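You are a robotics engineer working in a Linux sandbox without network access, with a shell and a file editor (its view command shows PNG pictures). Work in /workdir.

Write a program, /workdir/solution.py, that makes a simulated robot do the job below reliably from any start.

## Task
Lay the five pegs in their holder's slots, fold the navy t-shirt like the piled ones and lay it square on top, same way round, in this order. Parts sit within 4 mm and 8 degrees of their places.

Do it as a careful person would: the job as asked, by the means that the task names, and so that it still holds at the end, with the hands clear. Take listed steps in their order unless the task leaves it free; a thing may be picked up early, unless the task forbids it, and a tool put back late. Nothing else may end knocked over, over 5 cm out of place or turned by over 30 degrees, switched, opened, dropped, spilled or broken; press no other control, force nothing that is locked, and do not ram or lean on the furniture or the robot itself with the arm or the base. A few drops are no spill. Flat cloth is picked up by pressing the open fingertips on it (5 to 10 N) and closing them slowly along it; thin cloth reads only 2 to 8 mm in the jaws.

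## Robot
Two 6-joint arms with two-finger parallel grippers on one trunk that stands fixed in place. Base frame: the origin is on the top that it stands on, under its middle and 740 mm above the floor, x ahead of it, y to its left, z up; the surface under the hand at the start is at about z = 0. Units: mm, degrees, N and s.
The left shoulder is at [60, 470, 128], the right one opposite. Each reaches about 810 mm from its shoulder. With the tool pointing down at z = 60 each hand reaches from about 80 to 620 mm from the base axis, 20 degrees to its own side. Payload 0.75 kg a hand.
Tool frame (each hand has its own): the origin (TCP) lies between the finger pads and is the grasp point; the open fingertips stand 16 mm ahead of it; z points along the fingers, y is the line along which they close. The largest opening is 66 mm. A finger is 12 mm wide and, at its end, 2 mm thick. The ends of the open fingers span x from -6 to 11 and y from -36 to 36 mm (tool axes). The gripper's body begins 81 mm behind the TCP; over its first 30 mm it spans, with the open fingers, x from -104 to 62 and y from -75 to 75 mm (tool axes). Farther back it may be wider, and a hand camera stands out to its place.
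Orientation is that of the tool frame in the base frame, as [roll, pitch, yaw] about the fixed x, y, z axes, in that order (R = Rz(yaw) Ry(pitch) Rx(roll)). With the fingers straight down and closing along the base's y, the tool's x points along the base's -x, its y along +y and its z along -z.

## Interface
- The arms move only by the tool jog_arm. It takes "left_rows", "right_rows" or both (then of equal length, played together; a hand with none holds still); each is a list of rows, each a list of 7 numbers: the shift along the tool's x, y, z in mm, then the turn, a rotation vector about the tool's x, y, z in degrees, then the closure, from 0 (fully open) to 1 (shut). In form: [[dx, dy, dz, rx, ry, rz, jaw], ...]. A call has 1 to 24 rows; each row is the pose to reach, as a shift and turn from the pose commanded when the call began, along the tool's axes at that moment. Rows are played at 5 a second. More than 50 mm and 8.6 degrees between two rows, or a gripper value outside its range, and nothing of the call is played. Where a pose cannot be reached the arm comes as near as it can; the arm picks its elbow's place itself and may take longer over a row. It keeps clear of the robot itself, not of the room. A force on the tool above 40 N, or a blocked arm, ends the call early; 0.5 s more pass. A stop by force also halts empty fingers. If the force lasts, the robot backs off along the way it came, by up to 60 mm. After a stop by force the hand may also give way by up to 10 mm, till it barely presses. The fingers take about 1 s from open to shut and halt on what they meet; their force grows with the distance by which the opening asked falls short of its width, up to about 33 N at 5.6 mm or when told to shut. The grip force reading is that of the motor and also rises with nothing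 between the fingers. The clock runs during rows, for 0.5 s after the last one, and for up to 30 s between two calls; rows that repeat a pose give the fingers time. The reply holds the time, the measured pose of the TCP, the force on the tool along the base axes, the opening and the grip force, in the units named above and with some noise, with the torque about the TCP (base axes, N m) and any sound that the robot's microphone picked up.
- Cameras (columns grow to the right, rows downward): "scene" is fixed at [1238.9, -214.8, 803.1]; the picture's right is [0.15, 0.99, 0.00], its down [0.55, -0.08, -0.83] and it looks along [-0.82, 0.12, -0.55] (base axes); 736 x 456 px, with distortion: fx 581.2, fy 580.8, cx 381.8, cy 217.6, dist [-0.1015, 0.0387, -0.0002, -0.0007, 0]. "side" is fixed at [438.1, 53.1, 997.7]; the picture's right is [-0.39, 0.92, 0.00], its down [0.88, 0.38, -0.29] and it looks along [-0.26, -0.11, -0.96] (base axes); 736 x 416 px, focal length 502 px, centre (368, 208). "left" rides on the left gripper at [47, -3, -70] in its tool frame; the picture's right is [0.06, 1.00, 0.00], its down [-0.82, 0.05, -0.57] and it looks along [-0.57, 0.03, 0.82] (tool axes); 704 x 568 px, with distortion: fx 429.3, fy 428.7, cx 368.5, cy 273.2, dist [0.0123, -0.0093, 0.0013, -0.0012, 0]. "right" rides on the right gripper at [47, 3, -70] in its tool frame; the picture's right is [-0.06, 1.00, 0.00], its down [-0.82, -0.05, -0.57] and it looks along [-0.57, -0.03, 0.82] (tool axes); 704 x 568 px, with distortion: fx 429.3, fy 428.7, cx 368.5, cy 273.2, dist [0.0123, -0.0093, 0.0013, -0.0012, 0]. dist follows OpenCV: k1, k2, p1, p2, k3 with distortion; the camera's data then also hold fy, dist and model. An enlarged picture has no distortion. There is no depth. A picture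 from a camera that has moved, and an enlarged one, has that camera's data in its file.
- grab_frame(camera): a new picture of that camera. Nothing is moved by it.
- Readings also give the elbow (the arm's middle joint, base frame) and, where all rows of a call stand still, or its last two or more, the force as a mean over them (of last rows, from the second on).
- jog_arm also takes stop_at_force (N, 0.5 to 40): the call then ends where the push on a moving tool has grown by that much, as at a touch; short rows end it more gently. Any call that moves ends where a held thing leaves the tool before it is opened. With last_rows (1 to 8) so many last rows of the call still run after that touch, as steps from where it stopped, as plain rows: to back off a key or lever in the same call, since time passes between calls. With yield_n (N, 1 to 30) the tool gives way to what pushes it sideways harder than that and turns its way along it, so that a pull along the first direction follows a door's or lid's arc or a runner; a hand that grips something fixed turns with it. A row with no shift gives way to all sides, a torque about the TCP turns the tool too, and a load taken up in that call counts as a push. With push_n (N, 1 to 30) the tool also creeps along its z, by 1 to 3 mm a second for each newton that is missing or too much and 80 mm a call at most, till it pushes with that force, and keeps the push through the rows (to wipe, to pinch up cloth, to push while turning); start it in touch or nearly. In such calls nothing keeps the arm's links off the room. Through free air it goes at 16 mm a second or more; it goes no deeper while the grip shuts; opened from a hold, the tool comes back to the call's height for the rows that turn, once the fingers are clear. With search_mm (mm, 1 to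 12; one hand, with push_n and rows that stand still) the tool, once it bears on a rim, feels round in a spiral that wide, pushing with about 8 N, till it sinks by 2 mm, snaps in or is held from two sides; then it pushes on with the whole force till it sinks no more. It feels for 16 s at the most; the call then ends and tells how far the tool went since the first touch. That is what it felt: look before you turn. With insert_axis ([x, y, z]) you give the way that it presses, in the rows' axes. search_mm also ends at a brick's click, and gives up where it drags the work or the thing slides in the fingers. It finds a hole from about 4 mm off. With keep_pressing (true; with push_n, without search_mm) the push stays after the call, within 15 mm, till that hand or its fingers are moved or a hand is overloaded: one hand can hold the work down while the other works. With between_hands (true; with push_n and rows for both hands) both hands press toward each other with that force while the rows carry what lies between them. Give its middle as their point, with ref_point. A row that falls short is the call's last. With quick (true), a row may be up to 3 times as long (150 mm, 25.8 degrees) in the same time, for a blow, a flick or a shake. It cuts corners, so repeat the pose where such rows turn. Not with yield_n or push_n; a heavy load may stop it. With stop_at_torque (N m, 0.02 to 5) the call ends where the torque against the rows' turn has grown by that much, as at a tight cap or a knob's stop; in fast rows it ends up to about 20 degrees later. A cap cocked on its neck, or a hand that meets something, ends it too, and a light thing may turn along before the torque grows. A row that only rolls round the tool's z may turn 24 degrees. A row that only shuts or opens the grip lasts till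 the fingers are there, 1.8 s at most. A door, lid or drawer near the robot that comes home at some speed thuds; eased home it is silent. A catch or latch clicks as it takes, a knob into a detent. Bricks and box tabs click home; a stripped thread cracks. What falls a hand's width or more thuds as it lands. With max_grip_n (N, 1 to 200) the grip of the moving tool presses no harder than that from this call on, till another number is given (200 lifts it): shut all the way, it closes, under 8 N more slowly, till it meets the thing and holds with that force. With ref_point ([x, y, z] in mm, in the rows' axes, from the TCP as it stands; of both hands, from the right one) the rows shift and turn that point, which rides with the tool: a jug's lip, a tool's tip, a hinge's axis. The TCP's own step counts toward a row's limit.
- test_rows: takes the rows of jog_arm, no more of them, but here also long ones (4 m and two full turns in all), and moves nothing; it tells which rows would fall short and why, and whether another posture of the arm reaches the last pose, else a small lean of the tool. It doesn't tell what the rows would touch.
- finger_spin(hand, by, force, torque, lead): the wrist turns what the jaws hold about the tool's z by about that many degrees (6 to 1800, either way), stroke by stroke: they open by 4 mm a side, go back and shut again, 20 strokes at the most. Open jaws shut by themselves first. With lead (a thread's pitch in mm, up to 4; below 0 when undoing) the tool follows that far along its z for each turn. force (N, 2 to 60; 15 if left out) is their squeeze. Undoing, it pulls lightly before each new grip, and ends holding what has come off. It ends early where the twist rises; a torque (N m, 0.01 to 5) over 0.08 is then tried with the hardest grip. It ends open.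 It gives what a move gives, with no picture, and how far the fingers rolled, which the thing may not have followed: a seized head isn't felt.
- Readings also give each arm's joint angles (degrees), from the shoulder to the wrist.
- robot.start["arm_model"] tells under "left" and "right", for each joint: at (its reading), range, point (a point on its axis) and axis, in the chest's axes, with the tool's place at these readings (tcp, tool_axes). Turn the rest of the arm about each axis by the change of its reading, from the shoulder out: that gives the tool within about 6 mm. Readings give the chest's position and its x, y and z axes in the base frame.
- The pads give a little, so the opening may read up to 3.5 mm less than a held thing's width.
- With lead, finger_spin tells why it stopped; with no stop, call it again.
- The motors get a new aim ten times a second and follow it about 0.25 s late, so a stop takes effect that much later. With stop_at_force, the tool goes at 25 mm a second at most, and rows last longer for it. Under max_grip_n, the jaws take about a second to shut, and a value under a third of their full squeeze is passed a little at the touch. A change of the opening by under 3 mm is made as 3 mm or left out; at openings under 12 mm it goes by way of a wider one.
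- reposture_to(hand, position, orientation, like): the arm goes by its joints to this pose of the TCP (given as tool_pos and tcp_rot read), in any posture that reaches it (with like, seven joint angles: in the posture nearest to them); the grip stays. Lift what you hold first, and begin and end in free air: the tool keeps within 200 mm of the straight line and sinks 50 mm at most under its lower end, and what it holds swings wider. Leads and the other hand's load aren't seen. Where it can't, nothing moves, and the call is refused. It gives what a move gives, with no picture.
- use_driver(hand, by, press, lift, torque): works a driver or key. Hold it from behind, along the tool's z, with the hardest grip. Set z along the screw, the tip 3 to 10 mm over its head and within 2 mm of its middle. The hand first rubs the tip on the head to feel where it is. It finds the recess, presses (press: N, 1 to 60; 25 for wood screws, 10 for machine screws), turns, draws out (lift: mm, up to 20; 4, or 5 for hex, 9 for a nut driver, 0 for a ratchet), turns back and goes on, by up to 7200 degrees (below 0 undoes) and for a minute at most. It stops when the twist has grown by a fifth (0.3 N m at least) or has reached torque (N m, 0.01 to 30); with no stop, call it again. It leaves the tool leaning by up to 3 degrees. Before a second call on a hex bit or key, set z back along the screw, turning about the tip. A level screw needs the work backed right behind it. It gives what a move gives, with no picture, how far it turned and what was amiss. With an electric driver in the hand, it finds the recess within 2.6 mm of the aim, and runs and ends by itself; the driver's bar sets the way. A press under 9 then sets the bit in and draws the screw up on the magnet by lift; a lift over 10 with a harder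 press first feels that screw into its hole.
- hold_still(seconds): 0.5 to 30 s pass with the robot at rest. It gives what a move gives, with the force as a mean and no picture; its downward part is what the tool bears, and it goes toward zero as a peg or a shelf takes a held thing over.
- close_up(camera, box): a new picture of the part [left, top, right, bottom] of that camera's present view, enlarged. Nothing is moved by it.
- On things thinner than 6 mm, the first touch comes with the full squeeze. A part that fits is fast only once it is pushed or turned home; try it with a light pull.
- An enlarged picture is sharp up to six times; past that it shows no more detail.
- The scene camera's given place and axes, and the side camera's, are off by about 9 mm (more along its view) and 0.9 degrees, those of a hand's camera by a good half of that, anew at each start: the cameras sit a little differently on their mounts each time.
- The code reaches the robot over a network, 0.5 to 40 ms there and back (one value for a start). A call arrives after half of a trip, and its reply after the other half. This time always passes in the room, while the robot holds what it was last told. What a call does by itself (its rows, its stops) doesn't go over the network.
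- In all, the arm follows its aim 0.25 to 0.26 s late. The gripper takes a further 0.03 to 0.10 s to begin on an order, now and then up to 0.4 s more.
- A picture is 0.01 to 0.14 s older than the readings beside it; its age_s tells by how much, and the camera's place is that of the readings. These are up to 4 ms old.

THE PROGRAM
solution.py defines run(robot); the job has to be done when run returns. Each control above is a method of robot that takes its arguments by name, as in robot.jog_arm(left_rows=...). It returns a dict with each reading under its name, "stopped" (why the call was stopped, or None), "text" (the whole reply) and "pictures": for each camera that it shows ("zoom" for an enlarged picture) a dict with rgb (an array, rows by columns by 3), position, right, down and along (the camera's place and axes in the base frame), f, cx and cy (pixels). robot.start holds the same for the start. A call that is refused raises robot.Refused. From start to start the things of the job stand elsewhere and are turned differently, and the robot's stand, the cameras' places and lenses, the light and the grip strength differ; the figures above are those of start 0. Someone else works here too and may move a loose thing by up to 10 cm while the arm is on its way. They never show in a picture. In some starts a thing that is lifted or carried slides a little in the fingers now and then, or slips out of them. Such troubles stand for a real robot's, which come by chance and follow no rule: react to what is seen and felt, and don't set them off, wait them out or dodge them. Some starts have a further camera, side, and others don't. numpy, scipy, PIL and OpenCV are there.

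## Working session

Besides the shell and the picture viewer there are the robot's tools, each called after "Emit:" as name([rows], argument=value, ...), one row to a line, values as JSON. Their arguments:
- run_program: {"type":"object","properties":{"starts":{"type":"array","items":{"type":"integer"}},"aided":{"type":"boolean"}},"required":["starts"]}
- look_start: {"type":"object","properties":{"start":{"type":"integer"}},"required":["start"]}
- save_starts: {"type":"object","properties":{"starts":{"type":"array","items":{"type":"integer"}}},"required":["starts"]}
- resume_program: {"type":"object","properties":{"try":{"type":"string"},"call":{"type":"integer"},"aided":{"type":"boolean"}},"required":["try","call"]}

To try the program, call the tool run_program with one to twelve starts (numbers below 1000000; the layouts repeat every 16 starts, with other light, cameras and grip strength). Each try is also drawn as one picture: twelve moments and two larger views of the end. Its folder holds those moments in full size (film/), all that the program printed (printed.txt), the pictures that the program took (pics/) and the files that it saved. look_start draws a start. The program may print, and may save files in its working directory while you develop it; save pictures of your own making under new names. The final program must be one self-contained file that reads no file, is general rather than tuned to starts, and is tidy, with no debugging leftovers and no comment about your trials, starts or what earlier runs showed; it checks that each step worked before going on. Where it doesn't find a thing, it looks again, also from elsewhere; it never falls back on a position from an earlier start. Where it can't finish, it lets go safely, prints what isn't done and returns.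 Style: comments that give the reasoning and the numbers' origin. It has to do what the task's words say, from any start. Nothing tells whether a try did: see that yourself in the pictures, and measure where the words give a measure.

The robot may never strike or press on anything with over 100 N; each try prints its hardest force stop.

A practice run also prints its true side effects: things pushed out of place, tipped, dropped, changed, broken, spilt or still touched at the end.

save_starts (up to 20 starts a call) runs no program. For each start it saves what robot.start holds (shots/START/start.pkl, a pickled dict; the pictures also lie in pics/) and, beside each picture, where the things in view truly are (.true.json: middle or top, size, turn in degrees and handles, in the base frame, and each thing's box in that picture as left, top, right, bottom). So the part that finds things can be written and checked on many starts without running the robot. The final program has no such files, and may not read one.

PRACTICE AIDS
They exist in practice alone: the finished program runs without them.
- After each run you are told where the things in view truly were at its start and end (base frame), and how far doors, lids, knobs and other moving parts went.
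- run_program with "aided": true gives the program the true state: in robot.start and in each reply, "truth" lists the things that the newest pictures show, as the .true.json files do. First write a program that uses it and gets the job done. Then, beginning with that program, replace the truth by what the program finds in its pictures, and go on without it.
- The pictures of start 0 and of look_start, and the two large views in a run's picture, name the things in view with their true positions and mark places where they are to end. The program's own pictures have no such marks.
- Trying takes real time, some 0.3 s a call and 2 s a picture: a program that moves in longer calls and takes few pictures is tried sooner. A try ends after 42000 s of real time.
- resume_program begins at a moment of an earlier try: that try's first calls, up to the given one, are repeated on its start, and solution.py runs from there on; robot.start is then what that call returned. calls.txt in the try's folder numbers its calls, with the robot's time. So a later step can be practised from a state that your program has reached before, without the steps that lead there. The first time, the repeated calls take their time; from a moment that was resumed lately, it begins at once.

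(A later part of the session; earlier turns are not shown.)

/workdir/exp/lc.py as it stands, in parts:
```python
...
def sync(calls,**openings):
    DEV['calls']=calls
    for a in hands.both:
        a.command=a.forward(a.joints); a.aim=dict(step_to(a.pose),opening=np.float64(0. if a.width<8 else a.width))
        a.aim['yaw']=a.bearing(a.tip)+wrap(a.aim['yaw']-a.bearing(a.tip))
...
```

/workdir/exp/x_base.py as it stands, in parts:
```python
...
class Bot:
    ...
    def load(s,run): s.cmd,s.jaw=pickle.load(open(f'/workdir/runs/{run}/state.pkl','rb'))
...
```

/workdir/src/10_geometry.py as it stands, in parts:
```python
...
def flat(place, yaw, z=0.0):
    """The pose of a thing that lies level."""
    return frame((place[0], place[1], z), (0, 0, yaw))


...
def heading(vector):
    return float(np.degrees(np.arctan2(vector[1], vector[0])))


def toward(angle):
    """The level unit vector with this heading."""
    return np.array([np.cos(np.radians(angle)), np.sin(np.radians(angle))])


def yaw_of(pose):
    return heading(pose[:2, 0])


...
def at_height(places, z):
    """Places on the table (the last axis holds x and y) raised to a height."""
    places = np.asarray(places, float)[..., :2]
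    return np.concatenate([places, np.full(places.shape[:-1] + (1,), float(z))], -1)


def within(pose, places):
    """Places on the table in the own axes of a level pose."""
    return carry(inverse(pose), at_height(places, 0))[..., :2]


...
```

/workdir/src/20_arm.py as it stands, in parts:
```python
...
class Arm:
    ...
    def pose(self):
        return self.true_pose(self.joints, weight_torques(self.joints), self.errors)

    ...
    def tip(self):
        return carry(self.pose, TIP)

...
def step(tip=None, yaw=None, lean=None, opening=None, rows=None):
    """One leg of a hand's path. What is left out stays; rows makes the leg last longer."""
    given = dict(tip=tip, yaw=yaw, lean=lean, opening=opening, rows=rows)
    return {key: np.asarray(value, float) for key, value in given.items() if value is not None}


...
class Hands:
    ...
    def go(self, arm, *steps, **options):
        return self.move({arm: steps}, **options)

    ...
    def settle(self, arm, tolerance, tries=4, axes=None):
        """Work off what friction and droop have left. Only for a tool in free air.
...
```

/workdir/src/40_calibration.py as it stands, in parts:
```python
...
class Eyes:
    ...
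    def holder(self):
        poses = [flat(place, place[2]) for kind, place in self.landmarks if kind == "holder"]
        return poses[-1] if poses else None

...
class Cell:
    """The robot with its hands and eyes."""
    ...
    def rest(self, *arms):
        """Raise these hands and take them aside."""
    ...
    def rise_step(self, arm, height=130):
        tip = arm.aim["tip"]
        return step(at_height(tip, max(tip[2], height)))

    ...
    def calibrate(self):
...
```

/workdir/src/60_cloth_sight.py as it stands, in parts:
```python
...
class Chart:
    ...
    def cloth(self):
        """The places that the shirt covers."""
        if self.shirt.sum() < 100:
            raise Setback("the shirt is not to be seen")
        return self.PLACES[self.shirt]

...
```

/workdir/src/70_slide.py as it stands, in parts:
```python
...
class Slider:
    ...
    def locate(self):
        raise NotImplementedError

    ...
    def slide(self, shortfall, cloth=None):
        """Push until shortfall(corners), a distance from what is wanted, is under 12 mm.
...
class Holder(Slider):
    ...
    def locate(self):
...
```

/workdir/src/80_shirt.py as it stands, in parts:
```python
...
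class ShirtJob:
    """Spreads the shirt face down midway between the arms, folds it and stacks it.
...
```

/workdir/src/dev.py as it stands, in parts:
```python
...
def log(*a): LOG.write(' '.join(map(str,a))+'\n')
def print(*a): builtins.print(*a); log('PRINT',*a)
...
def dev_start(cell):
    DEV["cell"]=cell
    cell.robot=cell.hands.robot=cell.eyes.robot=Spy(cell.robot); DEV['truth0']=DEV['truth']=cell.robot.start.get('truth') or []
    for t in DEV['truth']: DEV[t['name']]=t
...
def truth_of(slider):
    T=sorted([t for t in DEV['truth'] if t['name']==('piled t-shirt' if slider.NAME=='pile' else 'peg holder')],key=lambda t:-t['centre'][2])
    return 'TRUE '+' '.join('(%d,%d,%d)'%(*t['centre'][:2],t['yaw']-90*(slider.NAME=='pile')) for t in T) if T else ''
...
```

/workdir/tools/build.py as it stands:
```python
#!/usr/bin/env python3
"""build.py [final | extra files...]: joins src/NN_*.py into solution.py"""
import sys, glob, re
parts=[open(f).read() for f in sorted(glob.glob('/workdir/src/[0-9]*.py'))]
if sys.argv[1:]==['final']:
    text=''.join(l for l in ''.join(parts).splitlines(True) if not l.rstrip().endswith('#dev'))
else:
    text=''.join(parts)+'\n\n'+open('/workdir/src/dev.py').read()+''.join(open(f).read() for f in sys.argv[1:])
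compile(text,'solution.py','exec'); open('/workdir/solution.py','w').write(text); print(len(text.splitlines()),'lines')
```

View /workdir/v/m.png

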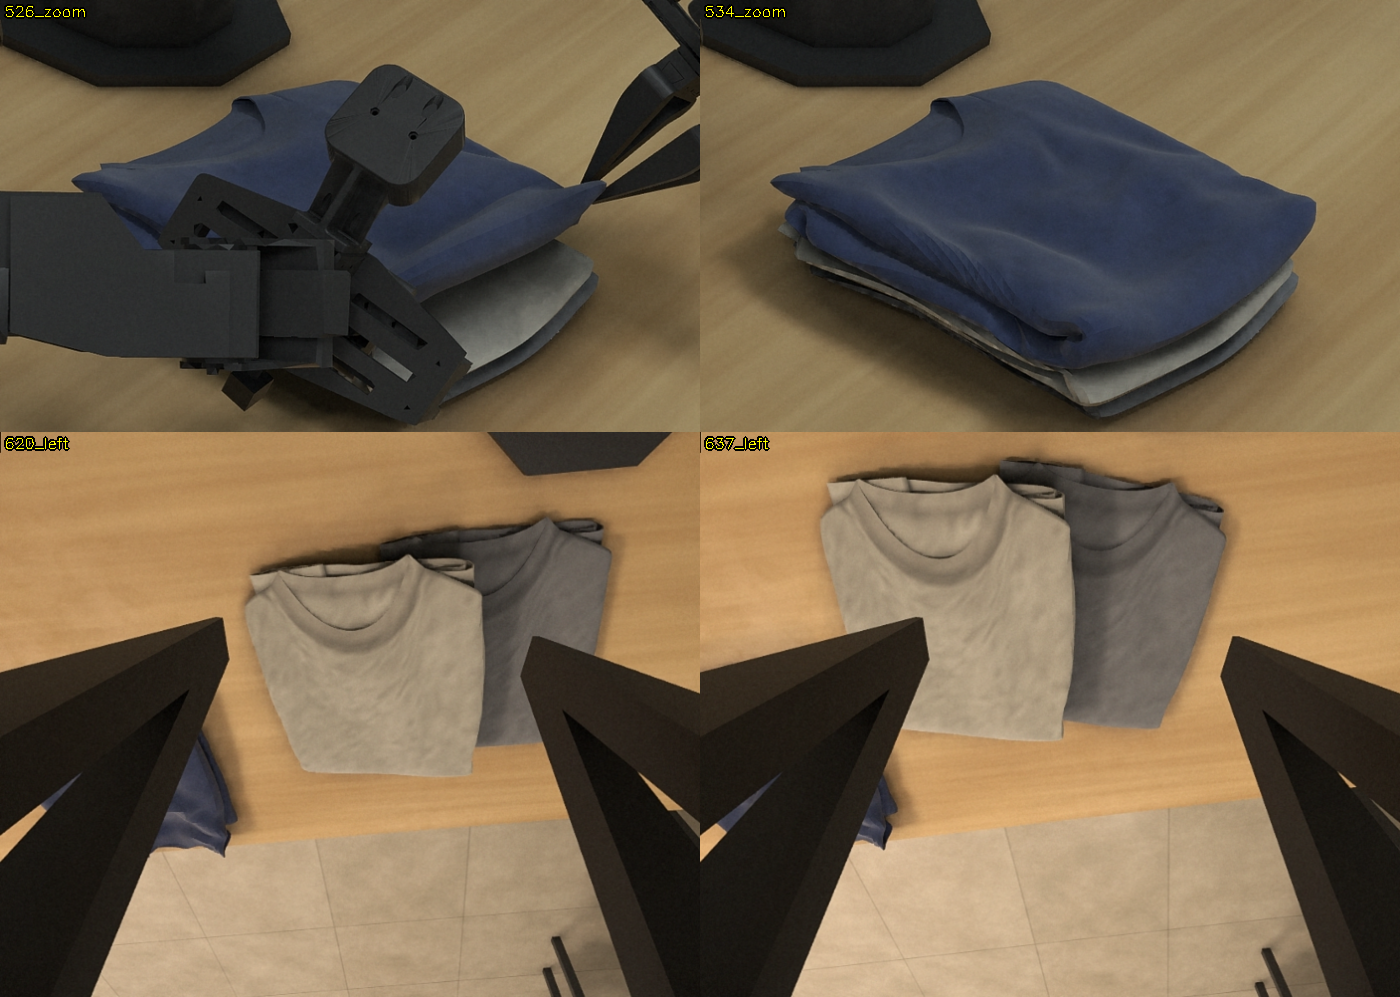

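```bash
cd /workdir && cat exp/e.py | head -60; sed -n 1,241p src/40_calibration.py
```

```text
class Sloppy(PegJob):
    n=0
    def dip(self,hover,inside,home):
        self.n+=1
        if self.n not in (3,6): return PegJob.dip(self,hover,inside,home)
        arm=self.right; off=frame(hover[:3,1]*(3.0 if self.n==3 else -2.5)+(0,0,5))
        log('SLOPPY')
        self.hands.go(arm,step_to(hover),stride=12); self.hands.settle(arm,.7,tries=3,axes=hover[:3,1])
        self.hands.go(arm,step_to(off@inside),step_to(off@home),stride=4)
        self.hands.go(arm,step(opening=arm.width+9)); self.hands.go(arm,self.cell.rise_step(arm,55),stride=15); return True
def run(robot):
    cell=Cell(robot); dev_start(cell); cell.calibrate(); pegs=Sloppy(cell)
    print('pegs',pegs.run()); dev_save(cell,holder=pegs.holder)
    job=ShirtJob(cell,pegs.holder)
    try:
        job.make_room(); dev_stage(job,'room')
        arm=job.right; mid=job.chart.cloth().mean(0)
        job.cloth.pinch({arm:cloth_grip(arm,mid,arm.bearing(mid),60,z=35)})
        for _ in range(4):
            job.trail(arm); arm=job.hands.other(arm)
            job.cloth.take_corner(arm,np.array([330.0,-10*arm.side]),90*arm.side,-90*arm.side)
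            log('  chord',norm(job.left.tip-job.right.tip))
            if norm(job.left.tip-job.right.tip)>395: break
    except Setback as e: print(e)
    job.put_down(); job.chart=job.cloth.survey(); dev_stage(job,'down')
    try:
        job.cell.rest(job.right); print(job.pile.slide(job.out_of_reach,job.chart.shirt)); print(job.tidy())
    except Setback as e: print(e)
# --------------------------------------------------------------- calibration

# The way from a hand's camera through between its fingertips, in the tool frame.
SIGHT_LINE = np.array([-0.45, 0, 0.89])
POLE_CLEARANCE = 150.0  # the trunk is a pole on the base axis; a hand is 104 mm to its side


def vantage(arm, target, distance, turn=0.0, lean=0.0):
    """A step that shows the target between the open fingers, this far beyond them.

    turn counts from the arm's bearing, and lean away from its shoulder.
    """
    bearing = arm.bearing(target)
    for extra in sorted(range(-30, 60, 3), key=abs):
        leaned = (lean + extra) * toward(bearing)
        sight = tool_pose((0, 0, 0), bearing + turn, leaned)[:3, :3] @ SIGHT_LINE
        tip = at_height(target, 0) - distance * sight
        if (tip[2] > 130 and tip[0] > 90 and norm(tip[:2]) > POLE_CLEARANCE + 30
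                and norm(tip[:2] - arm.shoulder[:2]) > 190
                and arm.reaches(tool_pose(tip, bearing + turn, leaned))):
            return step(tip, bearing + turn, leaned, FULL_OPENING)
    return None


def fingertip_corners(dark):
    """Pixels of the two corners of each fingertip, from the mask of the open fingers."""
    rows, columns = np.nonzero(dark)
    pixels, corners = np.column_stack([columns, rows]), []
    for inward, half in ((1, columns < dark.shape[1] / 2), (-1, columns >= dark.shape[1] / 2)):
        finger = pixels[half & (rows < dark.shape[0] / 2)]
        for way in ((0.8 * inward, -0.6), (inward, 0.12)):
            reach = finger @ way
            corners.append(finger[reach > reach.max() - 0.7].mean(0) + 0.7 * np.array(way))
    return np.array(corners)


class Eyes:
    """The three cameras that every start has, and the errors of their readings.

    The readings put a hand's camera up to 6 degrees wrong. Pegs and holder lie still on
    the table, so seeing them from several postures tells those errors, by least squares.
    """

    def __init__(self, robot, hands):
        self.robot = robot
        self.cameras = {arm.name: Camera(arm.name, arm) for arm in hands.both}
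        self.cameras["scene"] = Camera("scene")
        for name, camera in self.cameras.items():
            camera.learn_wood(View(camera, robot.start["pictures"][name]))
        self.views = []
        self.landmarks = []  # (kind, [x, y, yaw])
        self.sightings = []  # (view, landmark's number, its points, their pixels, noise in px)
        self.fingertips = {}  # camera: (view, points in the tool frame, their pixels)

    def look(self, name):
        picture = self.robot.grab_frame(camera=name)["pictures"][name]
        return View(self.cameras[name], picture)

    def study(self, view):
        """Add what a view shows to the evidence, and improve the errors by it."""
        view.camera.learn_wood(view)
        self.views.append(view)
        self._record(view)
        self._solve()

    def conclude(self):
        """Find the fingertips, then measure all views anew with the errors taken out."""
        for camera in self.cameras.values():
            views = [view for view in self.views if view.camera is camera]
            if camera.arm and len(views) > 2:
                self._find_fingers(camera, views)
        self._solve()
        self.sightings = []
        for view in self.views:
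            self._record(view)
        self._solve()

    def holder(self):
        poses = [flat(place, place[2]) for kind, place in self.landmarks if kind == "holder"]
        return poses[-1] if poses else None

    def pegs(self):
        return [place[:2] for kind, place in self.landmarks if kind == "peg"]

    def _find_fingers(self, camera, views):
        # The fingers are what stays dark, and in place, in every picture.
        dark = np.sort([view.brightness for view in views], axis=0)[-2] < 0.55
        _, labels = cv2.connectedComponents(dark.astype(np.uint8))
        middle = dark.shape[0] // 2
        dark &= np.isin(labels, labels[middle - 40:middle + 80, [0, -1]])
        camera.fingers = grown(dark, 4)
        points = [(TIP[0] + along, side * FULL_OPENING / 2, TIP[2])
                  for side in (-1, 1) for along in (4.9, -4.9)]
        try:
            pixels = fingertip_corners(dark)
        except ValueError:
            return
        if np.abs(views[0].project(carry(views[0].tool, points)) - pixels).max() < 80:
            self.fingertips[camera] = (views[0], np.array(points), pixels)

    def _record(self, view):
        seen = []
        for pose, share in find_pegs(view, least=0.72):
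            seen.append(("peg", pose, np.array([(-25.0, 0, 8), (25, 0, 8)]), 1.0))
        found = find_holder(view, sizes=(8, 8, 15, 3, 3, 5))
        if found and len(found[1]) > 110:
            pose, edges = found
            corners = edges[[np.argmax(edges @ (x, y, 0)) for x in (-1, 1) for y in (-1, 1)]]
            seen.append(("holder", pose, corners, 0.3))
        for (kind, pose, points, blur), number in zip(seen, self._identify(seen)):
            pixels = view.project(carry(pose, points))
            if number is None:
                number = len(self.landmarks)
                self.landmarks.append((kind, np.array([*pose[:2, 3], yaw_of(pose)])))
            elif abs(wrap(yaw_of(pose) - self.landmarks[number][1][2])) > 90:
                points = points * (-1, -1, 1)  # the holder looks the same from both sides
            noise = 0.3 + blur * view.pixels_per_mm(pose[:3, 3])
            self.sightings.append((view, number, points, pixels, noise))

    def _identify(self, seen):
        """Each thing's landmark, under the one shift of the view that pairs up most."""
        pairs = [(index, number, place[:2] - pose[:2, 3])
                 for index, (kind, pose, _, _) in enumerate(seen)
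                 for number, (sort, place) in enumerate(self.landmarks)
                 if kind == sort and norm(place[:2] - pose[:2, 3]) < 80
                 and abs(wrap(place[2] - yaw_of(pose), 360 if kind == "peg" else 180)) < 14]
        best, numbers = 0, {}
        for _, _, shift in pairs:
            agreed = {index: number for index, number, gap in pairs if norm(gap - shift) < 28}
            if len(agreed) - norm(shift) / 90 > best:
                best, numbers = len(agreed) - norm(shift) / 90, agreed
        return [numbers.get(index) for index in range(len(seen))]

    def _solve(self):
        cameras = list(self.cameras.values())
        sizes = np.concatenate([camera.error_sizes for camera in cameras])
        cuts = np.cumsum([len(camera.errors) for camera in cameras])

        def misfit(unknowns):
            scaled, places = unknowns[:cuts[-1]], unknowns[cuts[-1]:].reshape(-1, 3)
            errors = dict(zip(cameras, np.split(scaled * sizes, cuts[:-1])))
            poses = {view: view.pose_with(errors[view.camera]) for view in self.views}
            things = [flat(place, place[2]) for place in places]
            terms = [(view.project(carry(things[number], points), poses[view]) - pixels) / noise
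                     for view, number, points, pixels, noise in self.sightings]
            for camera, (view, points, pixels) in self.fingertips.items():
                mount = nudged(camera.arm.mount, errors[camera][15:])
                terms.append((view.project(points, mount) - pixels) / 1.5)
            terms = np.concatenate([np.zeros((0, 2))] + terms)
            # Far misses count for little: the thing may have been moved in between.
            misses = np.linalg.norm(terms, axis=1, keepdims=True) + 1e-9
            return np.r_[(terms * 3 * np.sqrt(np.log1p((misses / 3) ** 2)) / misses).ravel(), scaled]

        guess = np.concatenate([camera.errors / camera.error_sizes for camera in cameras]
                               + [place for _, place in self.landmarks])
        result = least_squares(misfit, guess, max_nfev=25, ftol=1e-3)
        log("solve", len(self.sightings), len(self.landmarks), round(result.cost, 1), result.nfev)  #dev
        errors = np.split(result.x[:cuts[-1]] * sizes, cuts[:-1])
        for camera, solved in zip(cameras, errors):
            camera.errors[:] = solved
        for (_, place), solved in zip(self.landmarks, result.x[cuts[-1]:].reshape(-1, 3)):
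            place[:] = solved
        for view in self.views:
            view.place()


class Cell:
    """The robot with its hands and eyes."""

    # Views for the calibration, as distance, turn and lean: the wrist's errors only part
    # from the camera's when it rolls, and the shoulder's from the elbow's when the reach varies.
    STUDY_VIEWS = ((330, 0, 0), (270, 80, 0), (200, 0, -25), (270, -80, 0), (220, -140, 20),
                   (380, 0, 25), (200, 30, 10))

    def __init__(self, robot):
        self.robot = robot
        self.hands = Hands(robot)
        self.eyes = Eyes(robot, self.hands)
        self.left, self.right = self.hands.both

    def rest_step(self, arm):
        """Ahead of the arm's own shoulder and high: clear of the other arm and of the view."""
        return step((270, arm.side * 500, 300), 0, (0, 0), FULL_OPENING)

    def rest(self, *arms):
        """Raise these hands and take them aside."""
        paths = {}
        for arm in arms:
            if norm(arm.aim["tip"] - self.rest_step(arm)["tip"]) > 1:
                paths[arm] = [self.rise_step(arm), self.rest_step(arm)]
        if paths:
            self.hands.move(paths, stride=46)

    def rise_step(self, arm, height=130):
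        tip = arm.aim["tip"]
        return step(at_height(tip, max(tip[2], height)))

    def view_from(self, arm, pose_step):
        # The step is held for two rows more, since a picture is older than its readings.
        self.hands.go(arm, self.rise_step(arm), pose_step, step(rows=2), stride=46)
        return self.eyes.look(arm.name)

    def look_at(self, place, distance):
        """A view of a place on the table by the hand on whose side it is."""
        arm = self.left if place[1] > 0 else self.right
        self.rest(self.hands.other(arm))
        return self.view_from(arm, vantage(arm, place, distance) or self.rest_step(arm))

    def let_go(self):
        """Lower what a hand still holds, open the fingers and rise."""
        for arm in self.hands.both:
            if arm.aim["opening"] < 5 and arm.width > 0.8:
                self.hands.go(arm, step(at_height(arm.aim["tip"], 25)), stop_at_force=15)
            if arm.aim["opening"] < 30:
                self.hands.go(arm, step(opening=30))
            self.hands.go(arm, self.rise_step(arm))

    def calibrate(self):
        for arm in self.hands.both:
            self.hands.anchor(arm)
        self.rest(*self.hands.both)
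        self.eyes.study(self.eyes.look("scene"))
        for arm in self.hands.both:
            for number, (distance, turn, lean) in enumerate(self.STUDY_VIEWS):
                target = self._study_target(arm, number)
                pose_step = vantage(arm, target, distance, turn * arm.side, lean)
                if pose_step:
                    self.eyes.study(self.view_from(arm, pose_step))
            self.rest(arm)
        self.eyes.conclude()
        log_calibration(self)  #dev

    def _study_target(self, arm, number):
        """The holder or the nearest pegs by turns; failing both, the table ahead."""
        holder, pegs = self.eyes.holder(), self.eyes.pegs()
        if holder is not None and number % 3 != 1 and norm(holder[:2, 3] - arm.shoulder[:2]) < 680:
            return holder[:2, 3]
        pegs.sort(key=lambda place: norm(place - arm.shoulder[:2]))
        return np.mean(pegs[:3], axis=0) if pegs else np.array([350, 150.0 * arm.side])
```

```bash
cd /workdir && cat > exp/p.py <<'EOF'
def trial(job,sign,lean,height,y_end,tag=''):
    pile,arm,H=job.pile,job.left,job.hands
    pile.locate(); before=truth_of(pile)
    mid=pile.pose[:2,3]; yaw=float(np.clip(yaw_of(pile.pose),-12,6))+(mid[0]-340)*.06*sign; way=sign*toward(yaw+90); length=abs(y_end-mid[1])
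    def at(s,z=height): return step(at_height(mid+way*(s-107),z),heading(way),lean*way,66)
    H.go(arm,job.cell.rise_step(arm,150),at(-32,150),at(-32,50),stride=46); H.go(arm,at(-32),stop_at_force=20); H.settle(arm,1,tries=2,axes=np.eye(3)[2:])
    out=[f'z{arm.tip[2]:.1f}']
    for s in np.linspace(-32,length,5)[1:]:
        ok=H.go(arm,at(s),stride=14); out.append(f'z{arm.tip[2]:.1f} F{arm.force[1]:.0f},{arm.force[2]:.0f}'+'!'*(not ok))
        if not ok or arm.tip[2]>19: break
    job.cell.robot.grab_frame(camera='scene')
    T=sorted([t for t in DEV['truth'] if t['name']=='piled t-shirt'],key=lambda t:-t['centre'][2])
    rel=[round(-sign*within(flat(t['centre'],t['yaw']-90),arm.tip[:2])[1],1) for t in T]
    H.go(arm,step(arm.aim['tip']+at_height(-25*way,10))); H.go(arm,job.cell.rise_step(arm,150))
    pile.pose=flat(mid+way*length,yaw)
    log('TRIAL',sign,lean,height,'y',round(mid[1]),'->',round(y_end),'|',' | '.join(out),'| tip from top,lower',rel,before)
def run(robot):
    cell=Cell(robot); dev_start(cell); cell.calibrate()
    job=ShirtJob(cell,cell.eyes.holder()); cell.rest(job.right)
    low=job.chart.cloth()[:,1].max()+107+35; high=min(low+220,715); log('range',low,high)
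    job.pile.locate()
    if job.pile.pose[1,3]-107-32-90>low-142: trial(job,1,30,8.5,high)
    else:
        job.pile.slide(lambda c:high-c.imag.mean(-1),job.chart.shirt)
    C=[(30,8.5),(30,5),(15,5),(0,4),(45,6),(30,3),(15,3),(-12,4)]
    for lean,h in C:
        try:
            trial(job,-1,lean,h,low+70); trial(job,1,max(lean,15),h,high)
        except Setback as e: log('TRIAL',e)
EOF
python3 tools/build.py exp/p.py && python3 tools/lint.py; for s in 0 1 2 3 4 5 6 7 8 9 10 11 12 13 14 15; do python3 - <<EOF
import json,glob
f=glob.glob('/workdir/shots/$s/pics/*scene*.true.json')[0]; T=json.load(open(f)); T=T if isinstance(T,list) else T.get('things',T)
print($s,[(t['name'][:4],[round(v) for v in t['centre'][:2]]) for t in T if 'shirt' in t['name']])
EOF
done
```

```text
2463 lines
0 [('navy', [371, 252])]
1 [('navy', [316, 247])]
2 [('navy', [327, 300])]
3 [('navy', [361, 252]), ('pile', [309, 539])]
4 [('navy', [306, 82]), ('pile', [252, 294]), ('pile', [238, 293])]
5 [('navy', [294, 174])]
6 [('navy', [375, 271])]
7 [('navy', [309, 256])]
8 [('navy', [278, 218])]
9 [('navy', [373, 273])]
10 [('navy', [294, 239])]
11 [('navy', [326, 178])]
12 [('navy', [341, 284])]
13 [('navy', [318, 49]), ('pile', [351, 345]), ('pile', [337, 344])]
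14 [('navy', [292, 248])]
15 [('navy', [301, 265])]
```

```bash
cd /workdir && sed -i 's/high=min(low+220,715)/high=min(low+270,700)/' exp/p.py && python3 tools/build.py exp/p.py && python3 tools/lint.py
```

```text
2463 lines
```

Emit:
run_program(starts=[13,5], aided=true)

```text
start 13: the program ran to its end; ended at 433 s after 240 calls; force stops 0; side effects: ft pile was pushed out of place; picture: runs/067_start13/film.png
truly, at the start (base frame, mm): peg holder middle [410.0, -444.0, 8.0], turned -91.0 degrees; line peg middle [470.0, -299.0, 8.0], turned -68.0 degrees; line peg middle [342.0, -141.0, 8.0], turned -179.0 degrees; line peg middle [146.0, -336.0, 8.0], turned -119.0 degrees; line peg middle [267.0, -189.0, 8.0], turned -172.0 degrees; line peg middle [309.0, -278.0, 8.0], turned 62.0 degrees; navy t-shirt middle [318.0, 49.0, 26.0], its own corners (two of the hem, then the upper outer ends) [[368.0, 82.0, 6.0], [351.0, 31.0, 2.0], [302.0, 80.0, 1.0], [346.0, -94.0, 7.0]], the middle of its top edge [286.0, 4.0, 2.0], 20% lying open; piled t-shirt middle [351.0, 345.0, 31.0], turned 104.0 degrees; piled t-shirt middle [337.0, 344.0, 10.0], turned 101.0 degrees
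truly, at the end (base frame, mm): peg holder middle [410.0, -444.0, 8.0], turned -91.0 degrees; line peg middle [470.0, -299.0, 8.0], turned -68.0 degrees; line peg middle [342.0, -141.0, 8.0], turned -179.0 degrees; line peg middle [146.0, -336.0, 8.0], turned -119.0 degrees; line peg middle [267.0, -189.0, 8.0], turned -172.0 degrees; line peg middle [309.0, -278.0, 8.0], turned 62.0 degrees; navy t-shirt middle [318.0, 49.0, 26.0], its own corners (two of the hem, then the upper outer ends) [[368.0, 82.0, 6.0], [351.0, 31.0, 2.0], [302.0, 80.0, 1.0], [346.0, -94.0, 7.0]], the middle of its top edge [286.0, 4.0, 2.0], 20% lying open; piled t-shirt middle [383.0, 575.0, 31.0], turned 69.0 degrees; piled t-shirt middle [362.0, 581.0, 10.0], turned 72.0 degrees

start 5: the program ran to its end; ended at 432 s after 251 calls; force stops 1, the hardest at 60 N; side effects: ft pile was pushed out of place; picture: runs/067_start5/film.png
truly, at the start (base frame, mm): peg holder middle [322.0, -246.0, 8.0], turned 167.0 degrees; line peg middle [490.0, -350.0, 8.0], turned -163.0 degrees; line peg middle [506.0, -2.0, 8.0], turned -54.0 degrees; line peg middle [228.0, -193.0, 8.0], turned -87.0 degrees; line peg middle [384.0, -68.0, 8.0], turned -24.0 degrees; line peg middle [246.0, -27.0, 8.0], turned 114.0 degrees; navy t-shirt middle [294.0, 174.0, 26.0], its own corners (two of the hem, then the upper outer ends) [[354.0, 176.0, 6.0], [313.0, 141.0, 2.0], [297.0, 209.0, 1.0], [244.0, 37.0, 7.0]], the middle of its top edge [243.0, 152.0, 2.0], 21% lying open
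truly, at the end (base frame, mm): peg holder middle [322.0, -246.0, 8.0], turned 167.0 degrees; line peg middle [490.0, -350.0, 8.0], turned -163.0 degrees; line peg middle [506.0, -2.0, 8.0], turned -54.0 degrees; line peg middle [228.0, -193.0, 8.0], turned -87.0 degrees; line peg middle [384.0, -68.0, 8.0], turned -24.0 degrees; line peg middle [246.0, -27.0, 8.0], turned 114.0 degrees; navy t-shirt middle [295.0, 174.0, 26.0], its own corners (two of the hem, then the upper outer ends) [[354.0, 176.0, 6.0], [313.0, 141.0, 2.0], [297.0, 209.0, 1.0], [244.0, 37.0, 7.0]], the middle of its top edge [243.0, 152.0, 2.0], 21% lying open; piled t-shirt middle [373.0, 697.0, 31.0], turned 72.0 degrees; piled t-shirt middle [350.0, 704.0, 10.0], turned 73.0 degrees
```

```bash
cd /workdir; for d in runs/067*; do echo $d; grep -E "TRIAL|range" $d/log.txt | sed 's/np.float64//g'| cut -c1-230; done
```

```text
runs/067_start13
range 310.0 580.0
TRIAL -1 30 8.5 y 589 -> 380 | z7.3 | z9.9 F5,3 | z13.1 F8,7 | z14.3 F7,10 | z15.7 F8,10 | tip from top,lower [(105.9), (103.6)] TRUE (297,590,9) (283,585,8)
TRIAL 1 30 8.5 y 392 -> 580 | z7.8 | z7.2 F-3,-2 | z8.1 F-4,-2 | z8.2 F-2,-2 | z6.6 F-2,-1 | tip from top,lower [(106.3), (107.1)] TRUE (342,393,17) (329,392,15)
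TRIAL -1 30 5 y 574 -> 380 | z5.1 | z4.7 F4,-1 | z4.5 F3,-1 | z4.7 F4,-2 | z4.4 F2,-2 | tip from top,lower [(106.7), (110.8)] TRUE (315,577,3) (300,577,3)
TRIAL 1 30 5 y 380 -> 580 | z4.5 | z4.5 F-4,-1 | z5.7 F-3,-2 | z5.1 F-3,-1 | z5.1 F-2,-1 | tip from top,lower [(106.4), (107.6)] TRUE (334,382,8) (319,376,7)
TRIAL -1 15 5 y 577 -> 380 | z4.5 | z5.0 F3,-2 | z5.5 F2,-0 | z5.2 F2,-2 | z4.8 F1,-0 | tip from top,lower [(108.7), (111.4)] TRUE (308,578,3) (293,579,2)
TRIAL 1 15 5 y 378 -> 580 | z5.1 | z4.8 F-4,-0 | z4.5 F-2,-1 | z4.9 F-4,-1 | z5.1 F-1,-1 | tip from top,lower [(112.5), (109.1)] TRUE (331,380,9) (316,375,9)
TRIAL -1 0 4 y 584 -> 380 | z4.2 | z5.8 F4,1 | z6.1 F3,3 | z5.9 F4,1 | z5.9 F2,1 | tip from top,lower [(116.7), (112.5)] TRUE (318,585,2) (302,580,2)
TRIAL 1 15 4 y 372 -> 580 | z4.0 | z3.5 F-4,-0 | z4.6 F-2,0 | z4.6 F-2,-1 | z4.6 F-2,-1 | tip from top,lower [(113.2), (108.3)] TRUE (344,373,9) (325,375,7)
TRIAL -1 45 6 y 582 -> 380 | z6.5 | z8.3 F6,3 | z10.6 F7,7 | z12.0 F9,11 | z12.8 F8,10 | tip from top,lower [(101.5), (104.1)] TRUE (332,585,2) (311,579,3)
TRIAL 1 45 6 y 393 -> 580 | z5.9 | z5.6 F-3,0 | z5.8 F-3,1 | z5.8 F-3,-0 | z6.0 F-3,-1 | tip from top,lower [(104.3), (106.9)] TRUE (346,395,6) (328,389,7)
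TRIAL -1 30 3 y 574 -> 380 | z4.6 | z4.5 F3,7 | z4.7 F7,6 | z4.3 F2,7 | z4.4 F6,6 | tip from top,lower [(106.0), (109.3)] TRUE (325,577,0) (307,579,1)
TRIAL 1 30 3 y 384 -> 580 | z4.5 | z4.3 F-4,4 | z4.8 F-2,5 | z4.8 F-2,4 | z4.8 F-2,6 | tip from top,lower [(104.7), (110.4)] TRUE (333,387,4) (315,383,4)
TRIAL -1 15 3 y 576 -> 380 | z3.1 | z3.3 F5,1 | z3.3 F4,1 | z2.8 F4,0 | z3.0 F3,-0 | tip from top,lower [(109.2), (106.1)] TRUE (321,579,-4) (307,585,-3)
TRIAL 1 15 3 y 378 -> 580 | z2.6 | z2.9 F-5,2 | z3.1 F-3,0 | z4.0 F-4,2 | z4.1 F-5,4 | tip from top,lower [(114.0), (117.6)] TRUE (316,380,-1) (302,383,0)
TRIAL -1 -12 4 y 577 -> 380 | z3.3 | z5.7 F3,-0 | z7.8 F5,4 | z8.9 F6,5 | z8.8 F4,7 | tip from top,lower [(122.8), (102.8)] TRUE (347,581,-11) (332,587,-9)
TRIAL 1 15 4 y 380 -> 580 | z5.4 | z3.9 F-4,1 | z4.3 F-4,4 | z4.4 F-2,-1 | z4.4 F-0,2 | tip from top,lower [(114.5), (113.4)] TRUE (311,375,-7) (296,397,-7)
runs/067_start5
range 476.0 700
TRIAL -1 30 8.5 y 709 -> 546 | z8.1 | z11.4 F7,2 | z15.2 F8,4 | z17.1 F8,8 | z18.3 F10,12 | tip from top,lower [(107.3), (102.9)] TRUE (328,711,1) (316,714,0)
TRIAL 1 30 8.5 y 558 -> 700 | z7.9 | z10.2 F-3,-1 | z10.4 F-2,-1 | z9.9 F-1,-2 | z9.7 F-1,-1 | tip from top,lower [(106.0), (110.0)] TRUE (337,559,6) (324,562,6)
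TRIAL -1 30 5 y 697 -> 546 | z4.9 | z5.1 F7,-1 | z4.9 F5,-1 | z5.2 F4,-2 | z6.2 F5,-2 | tip from top,lower [(108.4), (109.7)] TRUE (326,698,0) (315,702,0)
TRIAL 1 30 5 y 543 -> 700 | z4.7 | z6.6 F-3,-2 | z6.7 F-2,-2 | z6.6 F-2,-2 | z5.5 F-3,0 | tip from top,lower [(105.2), (111.6)] TRUE (329,545,3) (315,544,3)
TRIAL -1 15 5 y 696 -> 546 | z3.9 | z4.2 F5,-1 | z3.6 F5,-1 | z3.8 F4,-1 | z4.8 F4,-1 | tip from top,lower [(111.1), (107.1)] TRUE (323,698,-3) (313,704,-3)
TRIAL 1 15 5 y 539 -> 700 | z5.6 | z6.9 F-1,-1 | z6.2 F-2,-0 | z5.3 F-2,2 | z5.3 F-2,2 | tip from top,lower [(111.0), (114.5)] TRUE (319,541,0) (309,544,0)
TRIAL -1 0 4 y 701 -> 546 | z3.5 | z6.5 F5,-0 | z6.4 F6,1 | z6.2 F4,1 | z6.9 F3,0 | tip from top,lower [(118.8), (104.9)] TRUE (328,703,-7) (316,708,-7)
TRIAL 1 15 4 y 538 -> 700 | z3.4 | z4.8 F-2,-1 | z5.4 F-2,-1 | z5.2 F-4,4 | z5.3 F-3,2 | tip from top,lower [(112.0), (117.6)] TRUE (316,538,-2) (303,552,-4)
TRIAL -1 45 6 y 700 -> 546 | z7.8 | z6.7 F8,1 | z10.2 F7,3 | z12.3 F9,7 | z13.9 F9,9 | tip from top,lower [(104.3), (95.3)] TRUE (348,701,-12) (331,710,-11)
TRIAL 1 45 6 y 554 -> 700 | z6.0 | z5.9 F-3,-3 | z6.4 F-3,-2 | z6.1 F-1,-2 | z6.3 F-1,3 | tip from top,lower [(102.3), (112.5)] TRUE (320,557,-9) (306,568,-8)
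TRIAL -1 30 3 y 693 -> 546 | z5.0 | z4.9 F5,2 | z5.0 F5,3 | z4.8 F5,1 | z4.9 F4,1 | tip from top,lower [(110.5), (100.3)] TRUE (343,694,-17) (330,708,-16)
TRIAL 1 30 3 y 544 -> 700 | z4.7 | z4.7 F-2,1 | z4.9 F-1,3 | z5.0 F-7,13 | z5.0 F0,0! | tip from top,lower [(104.1), (111.4)] TRUE (316,546,-10) (302,558,-8)
TRIAL -1 15 3 y 649 -> 546 | z3.7 | z7.8 F4,-1 | z7.8 F4,-2 | z7.1 F4,-1 | z7.6 F4,-1 | tip from top,lower [(111.3), (102.1)] TRUE (333,650,-19) (321,661,-18)
TRIAL 1 15 3 y 539 -> 700 | z3.1 | z5.3 F-4,0 | z5.4 F-3,2 | z4.6 F-4,6 | z4.9 F-3,4 | tip from top,lower [(112.2), (115.1)] TRUE (317,542,-7) (303,552,-7)
TRIAL -1 -12 4 y 695 -> 546 | z3.8 | z11.2 F4,-2 | z12.1 F4,0 | z11.5 F4,0 | z11.2 F3,1 | tip from top,lower [(122.7), (100.5)] TRUE (359,696,-16) (344,703,-15)
TRIAL 1 15 4 y 539 -> 700 | z3.7 | z8.3 F-2,-1 | z5.0 F-2,2 | z5.2 F-3,4 | z5.0 F-5,7 | tip from top,lower [(112.0), (112.2)] TRUE (333,537,-9) (317,562,-9)
```

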